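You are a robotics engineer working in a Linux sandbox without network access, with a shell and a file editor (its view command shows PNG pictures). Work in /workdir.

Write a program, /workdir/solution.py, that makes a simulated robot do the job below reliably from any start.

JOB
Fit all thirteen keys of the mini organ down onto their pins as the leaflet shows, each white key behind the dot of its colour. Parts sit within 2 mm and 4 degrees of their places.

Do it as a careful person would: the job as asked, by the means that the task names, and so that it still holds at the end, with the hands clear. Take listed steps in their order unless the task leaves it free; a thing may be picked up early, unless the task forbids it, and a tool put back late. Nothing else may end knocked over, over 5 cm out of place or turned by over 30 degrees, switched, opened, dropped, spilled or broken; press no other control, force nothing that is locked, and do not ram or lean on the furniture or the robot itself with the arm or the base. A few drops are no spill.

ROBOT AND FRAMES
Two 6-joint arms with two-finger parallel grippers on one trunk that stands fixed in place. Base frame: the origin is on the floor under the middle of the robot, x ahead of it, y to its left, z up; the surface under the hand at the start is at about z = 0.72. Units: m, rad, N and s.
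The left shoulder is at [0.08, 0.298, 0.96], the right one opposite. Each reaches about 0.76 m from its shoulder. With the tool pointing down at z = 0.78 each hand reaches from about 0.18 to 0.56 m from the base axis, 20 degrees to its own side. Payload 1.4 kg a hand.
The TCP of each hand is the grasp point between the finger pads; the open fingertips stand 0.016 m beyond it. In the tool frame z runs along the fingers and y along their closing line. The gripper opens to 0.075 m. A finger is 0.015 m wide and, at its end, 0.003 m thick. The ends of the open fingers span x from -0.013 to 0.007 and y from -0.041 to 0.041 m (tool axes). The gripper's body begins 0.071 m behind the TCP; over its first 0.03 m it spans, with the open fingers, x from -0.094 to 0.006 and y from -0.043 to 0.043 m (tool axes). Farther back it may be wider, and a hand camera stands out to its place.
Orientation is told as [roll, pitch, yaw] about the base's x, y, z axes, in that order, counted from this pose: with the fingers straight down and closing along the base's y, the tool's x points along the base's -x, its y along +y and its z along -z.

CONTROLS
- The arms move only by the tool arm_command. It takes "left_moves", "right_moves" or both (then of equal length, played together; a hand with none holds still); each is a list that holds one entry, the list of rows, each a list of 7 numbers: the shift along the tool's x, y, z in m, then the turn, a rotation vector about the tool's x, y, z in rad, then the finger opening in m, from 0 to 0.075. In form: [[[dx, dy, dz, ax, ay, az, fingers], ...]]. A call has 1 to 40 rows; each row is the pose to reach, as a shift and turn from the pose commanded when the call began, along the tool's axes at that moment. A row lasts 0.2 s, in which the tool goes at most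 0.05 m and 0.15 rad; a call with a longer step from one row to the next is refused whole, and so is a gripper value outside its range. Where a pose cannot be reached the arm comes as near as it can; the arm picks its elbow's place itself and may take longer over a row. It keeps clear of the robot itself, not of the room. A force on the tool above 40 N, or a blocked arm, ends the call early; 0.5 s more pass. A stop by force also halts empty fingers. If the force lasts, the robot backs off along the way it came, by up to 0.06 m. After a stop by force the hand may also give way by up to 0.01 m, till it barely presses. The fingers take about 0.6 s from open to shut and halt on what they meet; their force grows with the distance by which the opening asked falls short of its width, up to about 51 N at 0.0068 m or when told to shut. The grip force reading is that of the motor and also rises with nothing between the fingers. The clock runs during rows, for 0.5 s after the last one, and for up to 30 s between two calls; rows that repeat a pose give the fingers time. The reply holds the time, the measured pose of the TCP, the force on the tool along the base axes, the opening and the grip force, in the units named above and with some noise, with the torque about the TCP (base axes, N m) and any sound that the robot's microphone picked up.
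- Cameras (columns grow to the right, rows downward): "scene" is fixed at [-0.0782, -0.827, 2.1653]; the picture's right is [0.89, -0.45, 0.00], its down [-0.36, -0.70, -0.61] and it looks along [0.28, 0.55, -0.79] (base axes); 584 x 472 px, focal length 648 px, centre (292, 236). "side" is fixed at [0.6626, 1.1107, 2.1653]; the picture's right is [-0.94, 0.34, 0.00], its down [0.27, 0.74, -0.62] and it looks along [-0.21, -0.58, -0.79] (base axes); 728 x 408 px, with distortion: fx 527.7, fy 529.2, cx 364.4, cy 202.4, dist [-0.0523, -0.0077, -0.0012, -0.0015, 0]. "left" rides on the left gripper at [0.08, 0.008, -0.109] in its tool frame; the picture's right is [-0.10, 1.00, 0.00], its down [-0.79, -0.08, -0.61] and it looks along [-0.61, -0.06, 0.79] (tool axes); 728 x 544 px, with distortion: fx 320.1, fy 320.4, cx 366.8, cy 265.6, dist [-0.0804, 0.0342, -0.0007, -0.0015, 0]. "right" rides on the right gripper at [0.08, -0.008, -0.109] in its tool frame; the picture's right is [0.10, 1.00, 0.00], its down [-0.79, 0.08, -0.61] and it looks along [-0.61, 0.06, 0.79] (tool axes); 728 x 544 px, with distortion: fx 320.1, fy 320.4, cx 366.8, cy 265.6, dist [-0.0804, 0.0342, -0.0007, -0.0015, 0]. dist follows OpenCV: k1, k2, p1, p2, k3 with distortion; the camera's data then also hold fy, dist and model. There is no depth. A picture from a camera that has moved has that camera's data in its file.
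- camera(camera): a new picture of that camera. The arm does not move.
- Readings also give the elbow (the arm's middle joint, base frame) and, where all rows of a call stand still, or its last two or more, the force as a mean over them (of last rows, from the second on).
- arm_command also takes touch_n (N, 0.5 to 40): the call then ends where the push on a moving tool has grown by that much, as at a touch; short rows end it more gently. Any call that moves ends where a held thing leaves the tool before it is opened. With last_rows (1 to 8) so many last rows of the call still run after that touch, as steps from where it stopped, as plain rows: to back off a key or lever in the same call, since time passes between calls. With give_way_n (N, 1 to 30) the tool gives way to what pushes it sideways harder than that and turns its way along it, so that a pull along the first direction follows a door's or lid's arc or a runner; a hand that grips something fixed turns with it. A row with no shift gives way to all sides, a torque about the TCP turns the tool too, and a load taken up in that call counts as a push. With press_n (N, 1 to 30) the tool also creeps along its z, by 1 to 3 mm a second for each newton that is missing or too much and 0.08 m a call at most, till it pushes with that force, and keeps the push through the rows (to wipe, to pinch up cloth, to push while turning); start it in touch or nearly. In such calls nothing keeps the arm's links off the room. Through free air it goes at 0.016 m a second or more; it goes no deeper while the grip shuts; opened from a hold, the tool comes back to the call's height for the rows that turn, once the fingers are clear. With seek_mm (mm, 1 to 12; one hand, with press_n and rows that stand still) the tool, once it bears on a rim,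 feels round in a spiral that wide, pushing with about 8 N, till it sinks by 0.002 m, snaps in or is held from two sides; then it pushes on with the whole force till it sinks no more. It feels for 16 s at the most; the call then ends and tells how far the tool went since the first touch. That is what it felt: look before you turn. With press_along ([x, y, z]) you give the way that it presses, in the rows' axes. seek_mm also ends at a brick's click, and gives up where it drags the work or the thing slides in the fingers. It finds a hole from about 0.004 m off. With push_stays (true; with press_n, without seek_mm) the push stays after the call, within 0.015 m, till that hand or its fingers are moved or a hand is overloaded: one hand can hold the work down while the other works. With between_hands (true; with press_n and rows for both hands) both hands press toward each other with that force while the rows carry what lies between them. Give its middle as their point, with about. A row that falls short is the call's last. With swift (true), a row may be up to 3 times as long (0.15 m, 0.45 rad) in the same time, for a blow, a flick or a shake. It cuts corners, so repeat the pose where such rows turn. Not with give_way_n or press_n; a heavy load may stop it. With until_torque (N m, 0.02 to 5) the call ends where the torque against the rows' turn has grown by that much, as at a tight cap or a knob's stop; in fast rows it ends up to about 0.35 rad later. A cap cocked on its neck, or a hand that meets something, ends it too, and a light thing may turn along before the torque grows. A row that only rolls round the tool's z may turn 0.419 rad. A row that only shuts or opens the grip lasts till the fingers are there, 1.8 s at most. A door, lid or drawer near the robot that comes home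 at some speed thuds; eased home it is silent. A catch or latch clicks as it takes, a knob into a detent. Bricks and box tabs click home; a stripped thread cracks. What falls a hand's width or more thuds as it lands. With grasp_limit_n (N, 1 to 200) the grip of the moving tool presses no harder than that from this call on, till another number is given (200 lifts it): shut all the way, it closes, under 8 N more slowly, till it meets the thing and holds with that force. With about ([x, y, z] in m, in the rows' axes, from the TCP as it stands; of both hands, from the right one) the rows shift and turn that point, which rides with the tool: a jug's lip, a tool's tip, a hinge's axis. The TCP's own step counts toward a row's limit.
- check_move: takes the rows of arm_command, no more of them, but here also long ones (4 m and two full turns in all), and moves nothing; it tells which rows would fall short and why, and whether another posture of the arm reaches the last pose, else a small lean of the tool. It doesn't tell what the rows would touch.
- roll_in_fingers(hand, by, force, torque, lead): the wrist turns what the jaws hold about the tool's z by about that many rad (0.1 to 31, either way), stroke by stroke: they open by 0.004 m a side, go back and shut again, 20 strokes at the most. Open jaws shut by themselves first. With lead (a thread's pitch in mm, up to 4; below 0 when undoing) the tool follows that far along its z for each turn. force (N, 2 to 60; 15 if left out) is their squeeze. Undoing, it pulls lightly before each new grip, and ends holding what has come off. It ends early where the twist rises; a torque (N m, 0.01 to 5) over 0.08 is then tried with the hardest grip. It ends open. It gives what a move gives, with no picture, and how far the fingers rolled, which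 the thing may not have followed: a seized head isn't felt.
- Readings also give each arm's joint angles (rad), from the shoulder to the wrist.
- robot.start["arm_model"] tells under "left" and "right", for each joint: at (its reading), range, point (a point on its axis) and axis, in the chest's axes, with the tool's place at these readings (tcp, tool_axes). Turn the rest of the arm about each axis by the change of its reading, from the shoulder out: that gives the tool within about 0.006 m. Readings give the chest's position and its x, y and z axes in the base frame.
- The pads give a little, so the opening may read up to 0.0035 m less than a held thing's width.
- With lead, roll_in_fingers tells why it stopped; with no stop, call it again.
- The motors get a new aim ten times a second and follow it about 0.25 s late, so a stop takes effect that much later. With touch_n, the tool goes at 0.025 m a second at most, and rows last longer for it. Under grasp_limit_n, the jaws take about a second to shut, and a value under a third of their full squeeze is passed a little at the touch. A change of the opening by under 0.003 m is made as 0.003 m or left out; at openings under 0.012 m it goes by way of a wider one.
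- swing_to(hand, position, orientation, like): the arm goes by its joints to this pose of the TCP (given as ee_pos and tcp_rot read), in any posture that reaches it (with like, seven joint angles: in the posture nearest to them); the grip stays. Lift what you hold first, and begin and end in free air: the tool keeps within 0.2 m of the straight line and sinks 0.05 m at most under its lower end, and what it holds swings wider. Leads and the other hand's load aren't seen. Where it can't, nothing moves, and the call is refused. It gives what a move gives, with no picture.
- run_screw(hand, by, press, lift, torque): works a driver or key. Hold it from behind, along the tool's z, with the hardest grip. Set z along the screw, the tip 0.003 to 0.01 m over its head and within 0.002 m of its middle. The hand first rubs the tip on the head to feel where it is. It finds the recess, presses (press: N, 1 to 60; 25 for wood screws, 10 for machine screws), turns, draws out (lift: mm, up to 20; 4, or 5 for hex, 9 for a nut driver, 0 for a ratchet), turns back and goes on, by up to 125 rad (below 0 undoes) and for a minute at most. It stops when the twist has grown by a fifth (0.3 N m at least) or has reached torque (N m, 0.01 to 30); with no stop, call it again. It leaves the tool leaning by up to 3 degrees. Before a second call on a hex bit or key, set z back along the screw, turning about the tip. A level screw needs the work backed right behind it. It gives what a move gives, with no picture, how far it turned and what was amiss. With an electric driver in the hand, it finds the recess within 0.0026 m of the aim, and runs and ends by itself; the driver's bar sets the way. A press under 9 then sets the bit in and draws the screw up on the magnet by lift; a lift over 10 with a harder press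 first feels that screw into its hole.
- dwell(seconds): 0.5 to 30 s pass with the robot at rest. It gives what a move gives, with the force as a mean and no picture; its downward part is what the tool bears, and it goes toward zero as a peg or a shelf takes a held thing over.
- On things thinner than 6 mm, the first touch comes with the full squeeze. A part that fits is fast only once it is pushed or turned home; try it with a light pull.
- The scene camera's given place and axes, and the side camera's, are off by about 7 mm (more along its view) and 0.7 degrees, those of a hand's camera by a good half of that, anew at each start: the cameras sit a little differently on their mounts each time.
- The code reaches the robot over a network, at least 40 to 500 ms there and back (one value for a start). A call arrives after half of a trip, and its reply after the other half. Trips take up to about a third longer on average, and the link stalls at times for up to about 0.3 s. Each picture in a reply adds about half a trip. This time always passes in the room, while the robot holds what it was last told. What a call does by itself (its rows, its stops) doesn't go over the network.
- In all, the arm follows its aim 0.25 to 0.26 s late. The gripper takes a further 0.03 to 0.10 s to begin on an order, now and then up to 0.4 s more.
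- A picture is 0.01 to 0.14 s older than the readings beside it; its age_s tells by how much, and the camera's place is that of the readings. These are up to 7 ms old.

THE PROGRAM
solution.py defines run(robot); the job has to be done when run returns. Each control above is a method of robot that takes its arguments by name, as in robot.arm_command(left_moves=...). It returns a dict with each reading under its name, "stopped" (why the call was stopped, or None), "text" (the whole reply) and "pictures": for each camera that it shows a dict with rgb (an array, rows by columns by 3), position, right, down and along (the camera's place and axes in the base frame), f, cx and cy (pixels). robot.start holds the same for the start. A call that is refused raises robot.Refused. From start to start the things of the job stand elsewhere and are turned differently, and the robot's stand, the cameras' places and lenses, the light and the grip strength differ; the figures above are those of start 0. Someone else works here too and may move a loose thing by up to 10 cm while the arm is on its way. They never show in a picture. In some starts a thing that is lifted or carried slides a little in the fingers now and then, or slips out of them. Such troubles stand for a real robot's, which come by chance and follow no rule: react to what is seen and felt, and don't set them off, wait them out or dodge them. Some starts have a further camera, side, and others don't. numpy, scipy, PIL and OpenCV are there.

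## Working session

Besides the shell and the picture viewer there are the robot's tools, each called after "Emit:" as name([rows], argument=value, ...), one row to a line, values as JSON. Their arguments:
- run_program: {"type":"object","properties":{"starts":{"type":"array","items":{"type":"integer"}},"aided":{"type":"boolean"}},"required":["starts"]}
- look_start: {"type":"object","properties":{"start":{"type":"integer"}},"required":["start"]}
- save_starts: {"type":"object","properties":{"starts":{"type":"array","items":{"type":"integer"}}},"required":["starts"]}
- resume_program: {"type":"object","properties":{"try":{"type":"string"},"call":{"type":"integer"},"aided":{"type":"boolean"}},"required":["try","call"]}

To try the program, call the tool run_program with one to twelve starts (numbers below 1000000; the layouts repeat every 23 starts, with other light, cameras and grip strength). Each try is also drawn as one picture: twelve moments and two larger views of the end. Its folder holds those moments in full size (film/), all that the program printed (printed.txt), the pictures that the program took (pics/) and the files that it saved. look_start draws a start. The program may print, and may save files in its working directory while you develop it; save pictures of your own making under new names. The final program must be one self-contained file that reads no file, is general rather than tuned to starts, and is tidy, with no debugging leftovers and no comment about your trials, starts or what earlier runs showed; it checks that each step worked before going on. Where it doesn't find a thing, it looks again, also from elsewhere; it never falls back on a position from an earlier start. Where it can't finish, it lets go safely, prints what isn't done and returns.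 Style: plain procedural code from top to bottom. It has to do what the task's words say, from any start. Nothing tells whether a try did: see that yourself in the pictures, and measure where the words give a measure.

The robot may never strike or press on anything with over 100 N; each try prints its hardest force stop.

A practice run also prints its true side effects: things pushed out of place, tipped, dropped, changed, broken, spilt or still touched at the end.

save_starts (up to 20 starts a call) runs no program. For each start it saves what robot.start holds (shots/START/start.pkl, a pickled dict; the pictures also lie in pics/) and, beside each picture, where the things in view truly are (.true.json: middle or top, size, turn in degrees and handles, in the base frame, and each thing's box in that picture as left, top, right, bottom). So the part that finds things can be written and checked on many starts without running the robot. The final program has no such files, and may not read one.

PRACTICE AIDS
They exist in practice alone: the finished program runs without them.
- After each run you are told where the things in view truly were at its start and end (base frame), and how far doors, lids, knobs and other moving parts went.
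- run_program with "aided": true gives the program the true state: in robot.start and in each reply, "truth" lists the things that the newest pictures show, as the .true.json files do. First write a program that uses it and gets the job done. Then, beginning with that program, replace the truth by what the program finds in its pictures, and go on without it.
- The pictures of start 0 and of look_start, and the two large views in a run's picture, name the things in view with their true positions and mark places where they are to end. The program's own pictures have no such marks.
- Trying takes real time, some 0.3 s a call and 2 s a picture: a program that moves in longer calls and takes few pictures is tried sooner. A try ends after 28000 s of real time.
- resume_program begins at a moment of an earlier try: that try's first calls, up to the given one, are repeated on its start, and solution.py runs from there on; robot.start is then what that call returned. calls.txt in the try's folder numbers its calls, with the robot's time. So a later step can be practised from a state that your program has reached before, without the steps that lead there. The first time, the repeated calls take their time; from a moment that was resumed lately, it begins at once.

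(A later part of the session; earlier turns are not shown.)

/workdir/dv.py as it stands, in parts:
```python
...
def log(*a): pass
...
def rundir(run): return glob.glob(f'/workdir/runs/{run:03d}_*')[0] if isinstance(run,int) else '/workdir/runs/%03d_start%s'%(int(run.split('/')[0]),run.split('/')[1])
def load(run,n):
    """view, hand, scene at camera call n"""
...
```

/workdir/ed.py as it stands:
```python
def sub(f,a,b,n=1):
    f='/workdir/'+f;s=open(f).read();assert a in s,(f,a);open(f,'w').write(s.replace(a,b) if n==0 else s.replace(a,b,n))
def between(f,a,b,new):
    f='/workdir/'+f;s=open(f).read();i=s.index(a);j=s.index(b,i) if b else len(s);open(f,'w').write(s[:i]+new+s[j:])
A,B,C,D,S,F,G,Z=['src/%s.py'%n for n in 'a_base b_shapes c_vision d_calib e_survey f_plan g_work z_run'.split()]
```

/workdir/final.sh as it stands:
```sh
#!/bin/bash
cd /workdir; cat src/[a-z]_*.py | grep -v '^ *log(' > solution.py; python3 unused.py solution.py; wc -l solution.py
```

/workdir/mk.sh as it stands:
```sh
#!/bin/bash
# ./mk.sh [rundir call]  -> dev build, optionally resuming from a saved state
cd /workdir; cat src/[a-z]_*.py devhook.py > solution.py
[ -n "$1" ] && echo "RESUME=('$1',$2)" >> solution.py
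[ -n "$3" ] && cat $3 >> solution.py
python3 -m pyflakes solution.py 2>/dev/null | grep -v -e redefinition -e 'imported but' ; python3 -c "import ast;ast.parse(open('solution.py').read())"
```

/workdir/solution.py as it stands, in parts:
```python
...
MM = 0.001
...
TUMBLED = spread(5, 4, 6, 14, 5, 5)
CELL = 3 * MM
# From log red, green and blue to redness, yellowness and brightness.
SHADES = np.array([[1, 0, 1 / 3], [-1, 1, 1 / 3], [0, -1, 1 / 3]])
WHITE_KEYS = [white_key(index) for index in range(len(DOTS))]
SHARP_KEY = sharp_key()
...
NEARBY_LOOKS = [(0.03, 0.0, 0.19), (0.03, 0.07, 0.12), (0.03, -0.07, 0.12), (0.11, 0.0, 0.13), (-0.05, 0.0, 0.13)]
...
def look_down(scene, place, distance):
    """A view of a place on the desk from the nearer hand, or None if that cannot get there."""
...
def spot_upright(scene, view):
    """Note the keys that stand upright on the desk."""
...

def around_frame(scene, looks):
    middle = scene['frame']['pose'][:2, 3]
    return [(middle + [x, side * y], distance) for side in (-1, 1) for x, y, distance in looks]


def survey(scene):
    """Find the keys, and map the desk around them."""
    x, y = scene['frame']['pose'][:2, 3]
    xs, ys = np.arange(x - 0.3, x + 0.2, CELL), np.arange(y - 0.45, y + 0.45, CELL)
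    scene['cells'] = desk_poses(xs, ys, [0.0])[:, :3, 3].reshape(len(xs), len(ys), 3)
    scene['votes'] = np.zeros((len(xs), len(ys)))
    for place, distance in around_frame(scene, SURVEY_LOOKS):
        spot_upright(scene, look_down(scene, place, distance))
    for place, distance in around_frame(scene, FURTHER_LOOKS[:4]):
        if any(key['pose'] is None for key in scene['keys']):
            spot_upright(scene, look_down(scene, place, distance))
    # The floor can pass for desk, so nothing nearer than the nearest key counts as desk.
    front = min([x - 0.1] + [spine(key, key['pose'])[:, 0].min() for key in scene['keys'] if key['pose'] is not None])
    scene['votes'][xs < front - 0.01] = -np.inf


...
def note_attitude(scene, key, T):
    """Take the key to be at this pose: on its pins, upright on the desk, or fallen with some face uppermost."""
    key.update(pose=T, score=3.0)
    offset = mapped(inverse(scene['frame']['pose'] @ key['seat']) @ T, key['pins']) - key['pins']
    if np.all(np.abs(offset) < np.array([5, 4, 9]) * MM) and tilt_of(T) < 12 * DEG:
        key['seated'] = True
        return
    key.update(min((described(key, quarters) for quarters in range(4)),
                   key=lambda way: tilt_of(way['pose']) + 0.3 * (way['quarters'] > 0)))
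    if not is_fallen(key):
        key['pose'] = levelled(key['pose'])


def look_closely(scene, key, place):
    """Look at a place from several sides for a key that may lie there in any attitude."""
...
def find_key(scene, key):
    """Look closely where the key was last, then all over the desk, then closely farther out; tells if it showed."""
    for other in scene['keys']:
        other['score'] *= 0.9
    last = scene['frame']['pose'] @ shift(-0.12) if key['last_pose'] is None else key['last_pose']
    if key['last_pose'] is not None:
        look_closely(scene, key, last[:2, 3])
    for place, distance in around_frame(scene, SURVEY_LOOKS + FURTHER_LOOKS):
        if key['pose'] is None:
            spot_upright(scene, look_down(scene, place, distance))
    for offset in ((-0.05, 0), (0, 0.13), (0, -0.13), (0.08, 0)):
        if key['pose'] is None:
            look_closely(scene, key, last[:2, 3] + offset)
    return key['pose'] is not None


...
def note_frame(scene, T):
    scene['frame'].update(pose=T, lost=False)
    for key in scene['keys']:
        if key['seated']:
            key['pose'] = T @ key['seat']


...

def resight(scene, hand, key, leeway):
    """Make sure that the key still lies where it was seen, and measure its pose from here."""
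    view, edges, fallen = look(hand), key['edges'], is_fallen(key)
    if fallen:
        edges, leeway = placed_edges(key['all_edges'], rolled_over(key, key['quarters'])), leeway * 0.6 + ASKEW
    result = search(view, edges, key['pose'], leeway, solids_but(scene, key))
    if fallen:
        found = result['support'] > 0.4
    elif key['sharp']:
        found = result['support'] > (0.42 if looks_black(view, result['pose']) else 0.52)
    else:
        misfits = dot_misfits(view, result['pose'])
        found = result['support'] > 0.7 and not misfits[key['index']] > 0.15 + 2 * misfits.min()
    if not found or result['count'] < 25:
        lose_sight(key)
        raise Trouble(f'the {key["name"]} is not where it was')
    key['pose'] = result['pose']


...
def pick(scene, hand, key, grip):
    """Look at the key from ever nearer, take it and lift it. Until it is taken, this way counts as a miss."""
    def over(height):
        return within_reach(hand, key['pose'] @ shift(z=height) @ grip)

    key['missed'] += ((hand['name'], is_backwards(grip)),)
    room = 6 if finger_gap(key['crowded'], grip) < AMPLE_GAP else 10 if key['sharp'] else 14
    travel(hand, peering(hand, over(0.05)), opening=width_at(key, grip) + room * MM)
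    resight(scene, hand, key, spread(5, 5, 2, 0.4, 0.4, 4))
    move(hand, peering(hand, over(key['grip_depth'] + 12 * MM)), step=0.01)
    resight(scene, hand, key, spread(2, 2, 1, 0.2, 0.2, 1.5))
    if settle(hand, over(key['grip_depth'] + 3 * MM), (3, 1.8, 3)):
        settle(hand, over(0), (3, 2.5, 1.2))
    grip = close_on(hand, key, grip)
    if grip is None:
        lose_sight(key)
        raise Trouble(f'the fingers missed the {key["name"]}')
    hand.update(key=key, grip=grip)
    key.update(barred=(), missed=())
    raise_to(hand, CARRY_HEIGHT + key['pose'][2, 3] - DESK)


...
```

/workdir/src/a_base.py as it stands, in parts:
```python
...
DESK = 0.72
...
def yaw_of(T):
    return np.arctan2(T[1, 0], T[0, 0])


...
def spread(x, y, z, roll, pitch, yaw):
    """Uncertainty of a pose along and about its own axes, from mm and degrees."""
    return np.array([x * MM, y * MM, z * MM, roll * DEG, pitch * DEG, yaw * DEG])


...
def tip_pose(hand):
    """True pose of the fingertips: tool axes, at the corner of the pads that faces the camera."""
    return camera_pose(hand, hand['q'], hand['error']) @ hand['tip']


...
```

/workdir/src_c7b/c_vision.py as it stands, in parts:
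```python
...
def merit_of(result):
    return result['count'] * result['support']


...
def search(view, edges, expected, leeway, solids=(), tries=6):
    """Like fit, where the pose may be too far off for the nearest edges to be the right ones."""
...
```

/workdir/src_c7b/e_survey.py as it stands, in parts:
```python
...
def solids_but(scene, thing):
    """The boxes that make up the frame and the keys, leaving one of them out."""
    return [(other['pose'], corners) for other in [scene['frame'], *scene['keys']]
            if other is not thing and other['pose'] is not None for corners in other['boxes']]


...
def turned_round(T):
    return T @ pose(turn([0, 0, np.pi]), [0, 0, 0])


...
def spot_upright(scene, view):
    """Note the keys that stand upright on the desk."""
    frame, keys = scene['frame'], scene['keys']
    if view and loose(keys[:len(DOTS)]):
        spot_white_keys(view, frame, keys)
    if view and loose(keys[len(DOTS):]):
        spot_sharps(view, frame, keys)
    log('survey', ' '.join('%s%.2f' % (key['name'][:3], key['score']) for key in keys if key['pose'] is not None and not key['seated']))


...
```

```bash
cd /workdir; grep -h ' dot 6' runs/041_start*/log.txt runs/038_start*/log.txt | head -40 | cut -c1-80; echo; grep -e '=====' -e 'resight' -e TROUBLE -e 'laid' -e held -e blocked -e STATE runs/041_start112/log.txt | awk -F'[][]' '$2>=316 && $2<=560' | sed 's/  */ /g' | cut -c1-130 | head -70
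```

```text
[266] dot 6 [0.4  0.48 0.58 0.74 0.58 0.24 0.07 0.68]
[268] dot 6 [0.42 0.49 0.58 0.76 0.6  0.25 0.08 0.7 ]
[293] dot 6 [0.15 0.29 0.51 0.6  0.63 0.36 0.19 0.49]
[295] dot 6 [0.13 0.24 0.47 0.62 0.66 0.39 0.16 0.53]
[310] dot 6 [0.42 0.44 0.54 0.73 0.61 0.29 0.08 0.73]
[312] dot 6 [0.18 0.39 0.67 0.63 0.8  0.56 0.57 0.36]
[327] dot 6 [0.4  0.43 0.53 0.71 0.6  0.28 0.07 0.71]
[329] dot 6 [0.26 0.47 0.73 0.62 0.81 0.57 0.64 0.32]
[272] dot 6 [0.43 0.48 0.57 0.7  0.52 0.21 0.03 0.68]
[274] dot 6 [0.43 0.49 0.57 0.73 0.55 0.23 0.02 0.7 ]
[245] dot 6 [0.44 0.48 0.56 0.68 0.5  0.17 0.01 0.69]
[247] dot 6 [0.43 0.49 0.57 0.73 0.54 0.22 0.07 0.7 ]
[263] dot 6 [0.49 0.5  0.56 0.69 0.52 0.19 0.02 0.74]
[265] dot 6 [0.49 0.5  0.57 0.71 0.53 0.23 0.06 0.74]
[274] dot 6 [0.37 0.46 0.57 0.76 0.62 0.28 0.05 0.68]
[276] dot 6 [0.36 0.45 0.57 0.72 0.57 0.25 0.04 0.63]
[261] dot 6 [0.46 0.49 0.6  0.79 0.63 0.31 0.12 0.78]
[263] dot 6 [0.42 0.49 0.59 0.76 0.57 0.23 0.07 0.7 ]
[282] dot 6 [0.41 0.48 0.58 0.76 0.6  0.25 0.06 0.7 ]
[284] dot 6 [0.41 0.48 0.58 0.76 0.61 0.26 0.08 0.7 ]
[234] dot 6 [0.47 0.46 0.59 0.86 0.76 0.43 0.06 0.87]
[236] dot 6 [0.47 0.46 0.59 0.85 0.75 0.42 0.06 0.87]
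[273] dot 6 [0.38 0.43 0.57 0.77 0.66 0.33 0.1  0.74]
[275] dot 6 [0.38 0.43 0.57 0.77 0.65 0.33 0.06 0.74]
[272] dot 6 [0.45 0.49 0.6  0.79 0.64 0.31 0.12 0.78]
[274] dot 6 [0.4  0.49 0.6  0.78 0.62 0.27 0.08 0.7 ]
[279] dot 6 [0.35 0.41 0.57 0.78 0.68 0.36 0.1  0.74]
[281] dot 6 [0.37 0.43 0.58 0.8  0.7  0.37 0.1  0.76]
[302] dot 6 [0.38 0.46 0.57 0.76 0.62 0.27 0.06 0.69]
[304] dot 6 [0.43 0.46 0.57 0.76 0.62 0.29 0.11 0.75]
[265] dot 6 [0.36 0.42 0.57 0.79 0.68 0.36 0.08 0.75]
[267] dot 6 [0.36 0.42 0.58 0.8  0.7  0.37 0.09 0.75]
[255] dot 6 [0.37 0.46 0.57 0.72 0.57 0.24 0.05 0.64]
[257] dot 6 [0.39 0.47 0.57 0.75 0.61 0.26 0.06 0.68]
[277] dot 6 [0.38 0.43 0.59 0.82 0.71 0.39 0.09 0.78]
[279] dot 6 [0.39 0.44 0.59 0.83 0.72 0.39 0.08 0.79]
[259] dot 6 [0.44 0.49 0.57 0.74 0.56 0.25 0.03 0.71]
[261] dot 6 [0.44 0.49 0.58 0.75 0.56 0.25 0.03 0.71]

[317] STATE sharp key 627s
[317] ===== sharp key left pitch 0.00 x -4 ('->', array([0.34, 0.12]), -72) 
[321] resight sharp key True 0.72 53 [ 0.25 1.35 0.56 -0.02 0.13 -1.01]
[323] resight sharp key True 0.77 57 [-0.09 0.37 -0.14 -0.01 0.04 0.62]
[330] held 0.84 38 [ 1.05 -0.08 -0.82 0.24 1.17 0.13]
[333] laid [-0.95 0.64 1.23 0.21 0.26 0.22]
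[335] ===== sharp key left pitch -0.30 x -4 
[337] resight sharp key True 0.72 53 [ 0.85 -1.08 -2.51 0.01 -0.12 -0.58]
[339] resight sharp key True 0.55 41 [-0.29 -0.13 -0.47 0. -0.02 -0.09]
[346] held 0.90 61 [-1.05 -0.28 1.88 -0.33 0.1 0.08]
[365] STATE sharp key 682s
[365] ===== sharp key left pitch 0.00 x -4 ('->', array([0.36, 0.13]), 72) 
[367] resight sharp key True 0.42 40 [ 9.24 -7.77 0.77 0.06 -0.06 1. ]
[369] resight sharp key True 0.55 34 [-3.38 7.84 -0.04 -0.03 -0.01 -1.3 ]
[376] held 0.73 38 [-6.71 -0.04 -3.14 -0.26 -1.17 0.36]
[379] laid [ 0.25 0.23 -1.31 -0.1 0.03 -0.1 ]
[381] ===== sharp key right pitch -0.25 x -4 
[385] resight sharp key True 0.58 43 [-1.29 0.42 1.38 0.05 -0.2 -0.26]
[387] resight sharp key True 0.77 57 [ 0.17 0.51 -0.08 0.01 0.02 -1.19]
[394] held 0.96 70 [ 0.94 0.25 0.79 0.37 -0.03 -0.05]
[409] STATE sharp key 733s
[409] ===== sharp key right pitch 0.05 x -4 ('->', array([ 0.34, -0.01]), 96) 
[411] resight sharp key True 0.65 48 [-3.79 0.76 3.61 0.01 -0.14 -0.39]
[413] resight sharp key True 0.62 46 [-1.05 -0.7 0.52 0.01 -0.02 -0.45]
[420] held 0.84 36 [ 3.93 0.19 -4.77 0. 1.42 -0.2 ]
[423] laid [ 0.34 0.44 -0.53 -0.27 0.09 -0.23]
[425] ===== sharp key right pitch -0.10 x -4 
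[427] resight sharp key True 0.81 60 [-0.28 0.05 -0.67 -0.01 0.08 -0.45]
[429] resight sharp key True 0.74 55 [ 0.28 0.41 0.03 0. 0.02 -0.03]
[436] held 0.99 75 [-0.01 -0.09 0.59 -0.68 0.8 -0.38]
[451] STATE sharp key 776s
[451] ===== sharp key right pitch -0.05 x -4 
[454] resight sharp key True 0.89 66 [ 0.6 1.86 -0.99 0.05 -0.05 -0.05]
[456] resight sharp key True 0.81 60 [-0.13 0.16 -0.22 0.02 0.03 0.03]
[463] held 1.00 72 [-1.24 0.29 0.83 0.65 1.36 -0.46]
[471] NOTE blocked
[475] held 0.96 70 [-0.14 0.06 0.22 0.12 0.12 -0.12]
[492] STATE sharp key 824s
[492] ===== sharp key right pitch -0.15 x -28 
[495] resight sharp key True 0.64 47 [-5.88 -0.29 -1.88 0.03 0.05 -0.04]
[497] resight sharp key True 0.54 40 [-0.06 -0.03 -0.15 0.01 -0.01 0.05]
[504] held 0.82 50 [ 4.31 0.19 -0.11 0.29 3.82 -0.15]
[514] NOTE blocked
[519] held 0.83 49 [ 0.07 0.07 -0.09 0.17 -0.03 -0.02]
[529] NOTE blocked
[534] held 0.88 52 [ 0.16 0.02 -0.12 0.03 -0.06 -0.03]
[544] NOTE blocked
[549] held 0.90 55 [ 0.36 0.05 -0.31 0.03 -0.31 0.01]
```

```bash
cd /workdir; grep -v -e '  move' -e ' frame ' runs/041_start112/log.txt | awk -F'[][]' '$2>=492' | sed -e 's/  */ /g' -e 's/asked//' -e 's/gap [0-9.]*//' | cut -c1-125 | awk 'NR<=22 || /=====|TROUBLE|SEEN|resight|held|NOTE|pressed/' | head -60
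```

```text
[492] STATE sharp key 824s
[492] ===== sharp key right pitch -0.15 x -28 
[495] resight sharp key True 0.64 47 [-5.88 -0.29 -1.88 0.03 0.05 -0.04]
[497] resight sharp key True 0.54 40 [-0.06 -0.03 -0.15 0.01 -0.01 0.05]
[499] at grip [-0.39 -0.49 -0.41 0.09 -0.12 0.12]
[500] shut F [0.5, 0.3, 1.0] 
[504] held 0.82 50 [ 4.31 0.19 -0.11 0.29 3.82 -0.15]
[504] key at [-21.55 0.53 38.99 0.4 3.77 -0.11]  40.0 F [-0.6, -0.4, 1.0]  ERR [ -1.1 -0.1 -0.9 -180.1]
[506] key at [-1.12 0.98 26.01 0.24 0.11 0.18]  26.0 F [-0.9, 0.3, 0.9]  ERR [ 0.4 0.4 -0.9 -179.8]
[508] key at [-0.62 0.05 19.84 0.02 0.03 -0.01]  19.3 F [0.5, 0.1, 0.2]  ERR [ -0.1 0.5 -1.1 -180. ]
[510] key at [-0.57 -0.24 14.98 0.01 0.03 -0.05]  13.1 F [0.9, -0.3, 2.1]  ERR [ -0.1 0.2 -0.9 -180. ]
[512] key at [-0.87 -0.66 14.9 -0.07 0.07 -0.07]  8.2 F [-1.5, -1.0, 4.8]  ERR [ -0.4 -0.3 -1. -180.1]
[514] key at [-0.77 -0.25 14.92 -0.11 0.04 0.24]  8.1 F [0.1, 0.5, 4.3]  ERR [ -0.3 0.1 -1. -179.8]
[514] NOTE blocked
[519] held 0.83 49 [ 0.07 0.07 -0.09 0.17 -0.03 -0.02]
[519] key at [-28.58 0.26 40.13 -0.02 -0.07 0.04]  40.0 F [0.2, -0.4, 0.4]  ERR [ -0.1 0.7 -0.8 -180. ]
[521] key at [ 0.67 -1.29 26.45 -0.18 -0.16 -0.12]  26.0 F [-0.3, -0.5, 0.7]  ERR [ 0.2 0.1 -0.5 -179.1]
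[523] key at [-0.86 0.12 19.23 0.02 0.21 -0.04]  19.7 F [-0.4, -0.2, 0.2]  ERR [ 0.6 0.5 -0.7 -180. ]
[525] key at [-0.06 0.6 15. 0.06 -0.16 -0.01]  12.5 F [-0.1, -0.7, 2.0]  ERR [ 0.4 -0. -0.9 -180. ]
[527] key at [ 0.04 0.6 14.91 0.4 -0.04 -0.01]  8.3 F [-0.4, 0.1, 4.1]  ERR [ 0.5 -0. -1. -180. ]
[529] key at [ 0.16 0.62 14.92 0.29 -0.14 -0.11]  8.1 F [-2.3, -1.8, 3.4]  ERR [ 0.7 0. -1. -179.1]
[529] NOTE blocked
[534] held 0.88 52 [ 0.16 0.02 -0.12 0.03 -0.06 -0.03]
[544] NOTE blocked
[549] held 0.90 55 [ 0.36 0.05 -0.31 0.03 -0.31 0.01]
[561] NOTE blocked
[566] held 0.90 55 [ 0.41 0.02 -0.36 -0.02 -0.31 -0.01]
[576] NOTE blocked
[581] held 0.92 56 [ 0.31 0.02 -0.27 0.06 -0.25 0.02]
[593] NOTE blocked
[594] TROUBLE the sharp key does not go onto its pins
[598] held 0.81 25 [-0.12 0.07 2.04 -0.14 2.79 -0.02]
[602] ===== sharp key right pitch 0.00 x -4 
[605] SEEN sharp key [0.481, -0.237, 0.736] -161.0 tilt 0 prev [ 482. -238. 780. -161. 3.]
[605] resight sharp key True 0.62 46 [ 0.01 0.29 -0.8 0.01 -0.26 -0.12]
[607] resight sharp key True 0.69 51 [ 0.07 -0.36 -1.04 -0. -0.01 -0.04]
[614] held 0.99 73 [-0.91 0.18 0.04 0.23 0.34 -0.44]
[628] pressed [0.44 1.47 0.02] F [-0.4, 0.4, 3.0] 
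```

```bash
cd /workdir; cat dv.py | head -60 | cut -c1-220
```

```text
# offline helpers: loads the source parts into this namespace
import glob,pickle,json,sys
for f in sorted(glob.glob('/workdir/src/[a-z]_*.py')): exec(compile(open(f).read(),f,'exec'))
np.set_printoptions(precision=2,suppress=True,linewidth=200)
class FakeRobot:
    def __init__(s,st): s.start=st
def old_view(hand,f):
    d=pickle.load(open(f,'rb'));p=d['r']['pictures'][hand['name']];note_reading(hand,d['last'])
    hand['reading']=given_camera_pose(p)@inverse(hand['mount']);hand['q']=solve_joints(hand,hand['reading'],hand['q'],-.1)[0]
    return make_view(hand,p)
def show(view,items=(),scale=2,gamma=0.6,mask=False):
    im=cv2.resize((255*(np.clip(view['image'][...,::-1],0,255)/255.)**gamma).astype(np.uint8),None,fx=scale,fy=scale,interpolation=cv2.INTER_CUBIC)
    if mask:
        m=cv2.resize(view['clear'],None,fx=scale,fy=scale);cv2.drawContours(im,cv2.findContours(m,cv2.RETR_LIST,1)[0],-1,(0,255,0),1)
    for it in items:
        E,T=it[:2];ok=visible(view,E,T,it[2] if len(it)>2 else ())
        for p in project(view,mapped(inverse(view['pose'])@T,E[ok,:3])): cv2.circle(im,tuple(int(round(((a+.5)*scale-.5)*16)) for a in p),14,(255,255,0),-1,cv2.LINE_AA,4)
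    return cv2.rotate(im,cv2.ROTATE_180)
def grid(ims,out='/workdir/v/a.png',cols=2):
    ims=list(ims)
    while len(ims)%cols: ims.append(np.zeros_like(ims[0]))
    cv2.imwrite(out,np.vstack([np.hstack(ims[i:i+cols]) for i in range(0,len(ims),cols)]))
def all_truth(s):
    th={}
    for f in glob.glob(f'/workdir/shots/{s%23}/pics/000_*.true.json'):
        for t in json.load(open(f))['things']:
            if 'size' in t: th[(t['name'],tuple(t['centre']))]=t
    return list(th.values())
def tpose(t): return on_desk(t['centre'][0],t['centre'][1],np.radians(t['yaw']+90))
def mmdeg(T): return untwist(T)/[MM,MM,MM,DEG,DEG,DEG]
def load_old(run,n):
    d=pickle.load(open(f'/workdir/runs/{run}/v{n:03d}.pkl','rb'))
    h=d['hand'];K=d['view']['lens'];rgb=cv2.imdecode(d['rgb'],1)
    v=make_view(h,dict(rgb=rgb,f=K[0,0],fy=K[1,1],cx=K[0,2]+.5,cy=K[1,2]+.5,dist=d['view']['distortion']))
    return v,h,[{**key_frame(),'pose':d['things'][0]['pose']}],d
def log(*a): pass
def rd(h): return ''
def ref(run,n):
    fs=[f for f in sorted(glob.glob(rundir(run)+"/state*.pkl")) if int(f[-8:-4])<=n];st=pickle.load(open(fs[-1],"rb"));v,h,sc=load(run,n);sc.update(cells=st["cells"],votes=st["votes"]);return v,h,sc
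def rundir(run): return glob.glob(f'/workdir/runs/{run:03d}_*')[0] if isinstance(run,int) else '/workdir/runs/%03d_start%s'%(int(run.split('/')[0]),run.split('/')[1])
def load(run,n):
    """view, hand, scene at camera call n"""
    D=rundir(run);d=pickle.load(open(f'{D}/v{n:04d}.pkl','rb'));st=d['scene']
    keys=[white_key(i) for i in range(8)]+[sharp_key() for _ in range(5)]
    for k,x in zip(keys,st['keys']): k.update(x)
    for h in st['hands']: h['key']=None if h['key'] is None else keys[h['key']]
    h=[h for h in st['hands'] if h['name']==d['name']][0];f=picfile(D,n)
    p=json.load(open(f+'.json'));p['rgb']=cv2.imread(f+'.png')[...,::-1]
    return make_view(h,p),h,dict(hands=st['hands'],keys=keys,frame={**key_frame(),'pose':st['frame']},truth=d['truth'])
def views(run): return sorted(int(f[-8:-4]) for f in glob.glob(rundir(run)+'/v[0-9]*.pkl'))
def picfile(D,n):
    V=sorted(int(f[-8:-4]) for f in glob.glob(D+'/v[0-9]*.pkl'));P=sorted((f[:-4] for f in glob.glob(D+'/pics/*.png') if '/000_' not in f),key=lambda f:int(f.split('/')[-1].split('_')[0]))
    return P[len(P)-len(V)+V.index(n)]
def state(run,n=None):
    D=rundir(run);f=sorted(glob.glob(D+'/state*.pkl'))[-1] if n is None else f'{D}/state{n:04d}.pkl'
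    st=pickle.load(open(f,'rb'));keys=[white_key(i) for i in range(8)]+[sharp_key() for _ in range(5)]
    for k,x in zip(keys,st['keys']): k.update(x)
    return dict(hands=st['hands'],keys=keys,frame={**key_frame(),'pose':st['frame']},cells=st['cells'],votes=st['votes'])
```

```bash
cd /workdir; cat > t49.py <<'E'
# direction evidence for sharps in the resight views
from dv import *
import re,multiprocessing as mp
cv2.setNumThreads(1)
def job(run):
    out=[];L=open(rundir(run)+'/log.txt').read().split('\n');prev=None
    for l in L:
        m=re.match(r'\[(\d+)\] resight sharp key True',l)
        if not m: continue
        n=int(m.group(1));v,h,sc=load(run,n);tip=tip_pose(h)[:3,3]
        ks=[k for k in sc['keys'][8:] if k['pose'] is not None and not k['seated']];key=min(ks,key=lambda k:np.linalg.norm(k['pose'][:2,3]-tip[:2]))
        th=sc['truth'];th=th['things'] if isinstance(th,dict) else th
        th=[t for t in th if t['name']=='sharp key' and 'size' in t]
        if not th: continue
        t=min(th,key=lambda t:np.linalg.norm(np.array(t['centre'][:2])-key['pose'][:2,3]))
        if np.linalg.norm(np.array(t['centre'][:2])-key['pose'][:2,3])>.03: continue
        right=np.cos(np.radians(t['yaw']+90)-yaw_of(key['pose']))>0
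        S_=solids_but(sc,key);r=search(v,key['edges'],key['pose'],spread(5,5,2,.4,.4,4),S_)
        T=r['pose'] if right else turned_round(r['pose'])
        res={}
        for name in('edges','all_edges'):
            w=[search(v,key[name],way,spread(3,1,1,.4,.4,1.5),S_,tries=3) for way in(T,turned_round(T))]
            res[name]=[merit_of(x) for x in w]
        out.append((run,n,right,key['lead'],tip[2]-DESK,res))
    return out
runs=['38/%d'%s for s in(18,21,23,24,25,26,27,28,30,31)]+['41/%d'%s for s in(110,102,104,112,107,101)]
with mp.Pool(2) as p: R=sum(p.map(job,runs),[])
pickle.dump(R,open('dir.pkl','wb'))
print(len(R),'wrong',[(r[0],r[1],round(r[3],1)) for r in R if not r[2]])
print('lead pct',np.percentile([r[3] for r in R],[0,2,5,10,25,50]))
for name in('edges','all_edges'):
  for lo,hi in((0,.055),(.055,1)):
    d=np.array([r[5][name][0]-r[5][name][1] for r in R if lo<r[4]<=hi]);print(name,lo,len(d),np.percentile(d,[0,2,5,10,25,50,75]))
for r in R:
    if not r[2] or min(x[0]-x[1] for x in r[5].values())<-4: print(r[0],r[1],r[2],'%.1f %.3f'%(r[3],r[4]),np.array(r[5]['edges']),np.array(r[5]['all_edges']))
E
timeout 550 python3 t49.py 2>&1 | head -40
```

```text
202 wrong [('41/112', 495, np.float64(3.2)), ('41/112', 497, np.float64(3.2))]
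lead pct [  3.21  17.6   26.09  39.9   75.53 104.17]
edges 0 101 [-16.15  -8.77  -1.58   0.91   8.12  13.18  18.36]
edges 0.055 101 [-5.51 -2.74  0.45  2.4   6.23 11.34 15.73]
all_edges 0 101 [-10.76  -4.61  -2.16   1.66   9.37  19.43  25.98]
all_edges 0.055 101 [-8.36 -5.77 -0.78  4.14  9.37 16.28 24.83]
38/18 375 True 102.5 0.070 [21.25 26.16] [36.38 44.3 ]
38/18 377 True 102.5 0.045 [23.67 32.45] [40.97 27.43]
38/18 424 True 148.2 0.043 [23.4  20.08] [27.65 32.27]
38/23 450 True 115.9 0.042 [22.72 28.92] [44.3  47.52]
38/31 427 True 53.9 0.071 [16.17 17.66] [16.46 22.23]
38/31 482 True 93.6 0.072 [17.31 22.82] [19.31 24.89]
41/110 396 True 192.7 0.047 [13.52 26.67] [27.27 25.83]
41/102 412 True 95.5 0.071 [31.14 26.23] [47.35 55.71]
41/112 413 True 136.7 0.048 [33.78 34.69] [29.76 34.91]
41/112 495 False 3.2 0.069 [30.31 29.85] [39.41 27.43]
41/112 497 False 3.2 0.042 [26.23 42.38] [30.68 41.44]
```

```bash
cd /workdir; cat > e2.py <<'E'
from ed import *
sub(S,"CELL = 3 * MM\n","CELL = 3 * MM\n# By how many edge points one heading of a sharp has to lead the other.\nCLEAR_LEAD = 35\n")
sub(S,"""def around_frame(scene, looks):""","""def confirm_heading(scene, key):
    \"\"\"Look at a sharp from more sides for as long as it is in doubt which way round it lies.\"\"\"
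    for x, y, distance in NEARBY_LOOKS[::-1]:
        if key['sharp'] and key['pose'] is not None and key['lead'] < CLEAR_LEAD:
            spot_upright(scene, look_down(scene, key['pose'][:2, 3] + [x, y], distance))


def around_frame(scene, looks):""")
sub(S,"""    # The floor can pass for desk""","""    for key in scene['keys']:
        confirm_heading(scene, key)
    # The floor can pass for desk""")
sub(S,"    key.update(pose=T, score=3.0)\n","    key.update(pose=T, score=3.0, lead=CLEAR_LEAD)\n")
sub(S,"""            look_closely(scene, key, last[:2, 3] + offset)
""","""            look_closely(scene, key, last[:2, 3] + offset)
    confirm_heading(scene, key)
""")
sub(G,'''def resight(scene, hand, key, leeway):
    """Make sure that the key still lies where it was seen, and measure its pose from here."""
''','''def resight(scene, hand, key, closely):
    """Make sure that the key still lies where it was seen, and measure its pose from here.

    From close by its dot is not checked, since the hand shades it."""
    leeway = spread(2, 2, 1, 0.2, 0.2, 1.5) if closely else spread(5, 5, 2, 0.4, 0.4, 4)
''')
sub(G,"found = result['support'] > 0.7 and not misfits[key['index']] > 0.15 + 2 * misfits.min()","found = result['support'] > 0.7 and (closely or not misfits[key['index']] > 0.15 + 2 * misfits.min())")
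sub(G,"resight(scene, hand, key, spread(5, 5, 2, 0.4, 0.4, 4))","resight(scene, hand, key, closely=False)")
sub(G,"resight(scene, hand, key, spread(2, 2, 1, 0.2, 0.2, 1.5))","resight(scene, hand, key, closely=True)")
sub(S,"'%s%.2f' % (key['name'][:3], key['score'])","'%s%.2f/%d' % (key['name'][:3], key['score'], key['lead'])")
E
python3 e2.py; ./final.sh; awk 'length>120' solution.py; ./mk.sh
```

```text
unused top ['run']
move UNDEFINED {'goals', 'step', 'opening', 'touching'}
1826 solution.py
```

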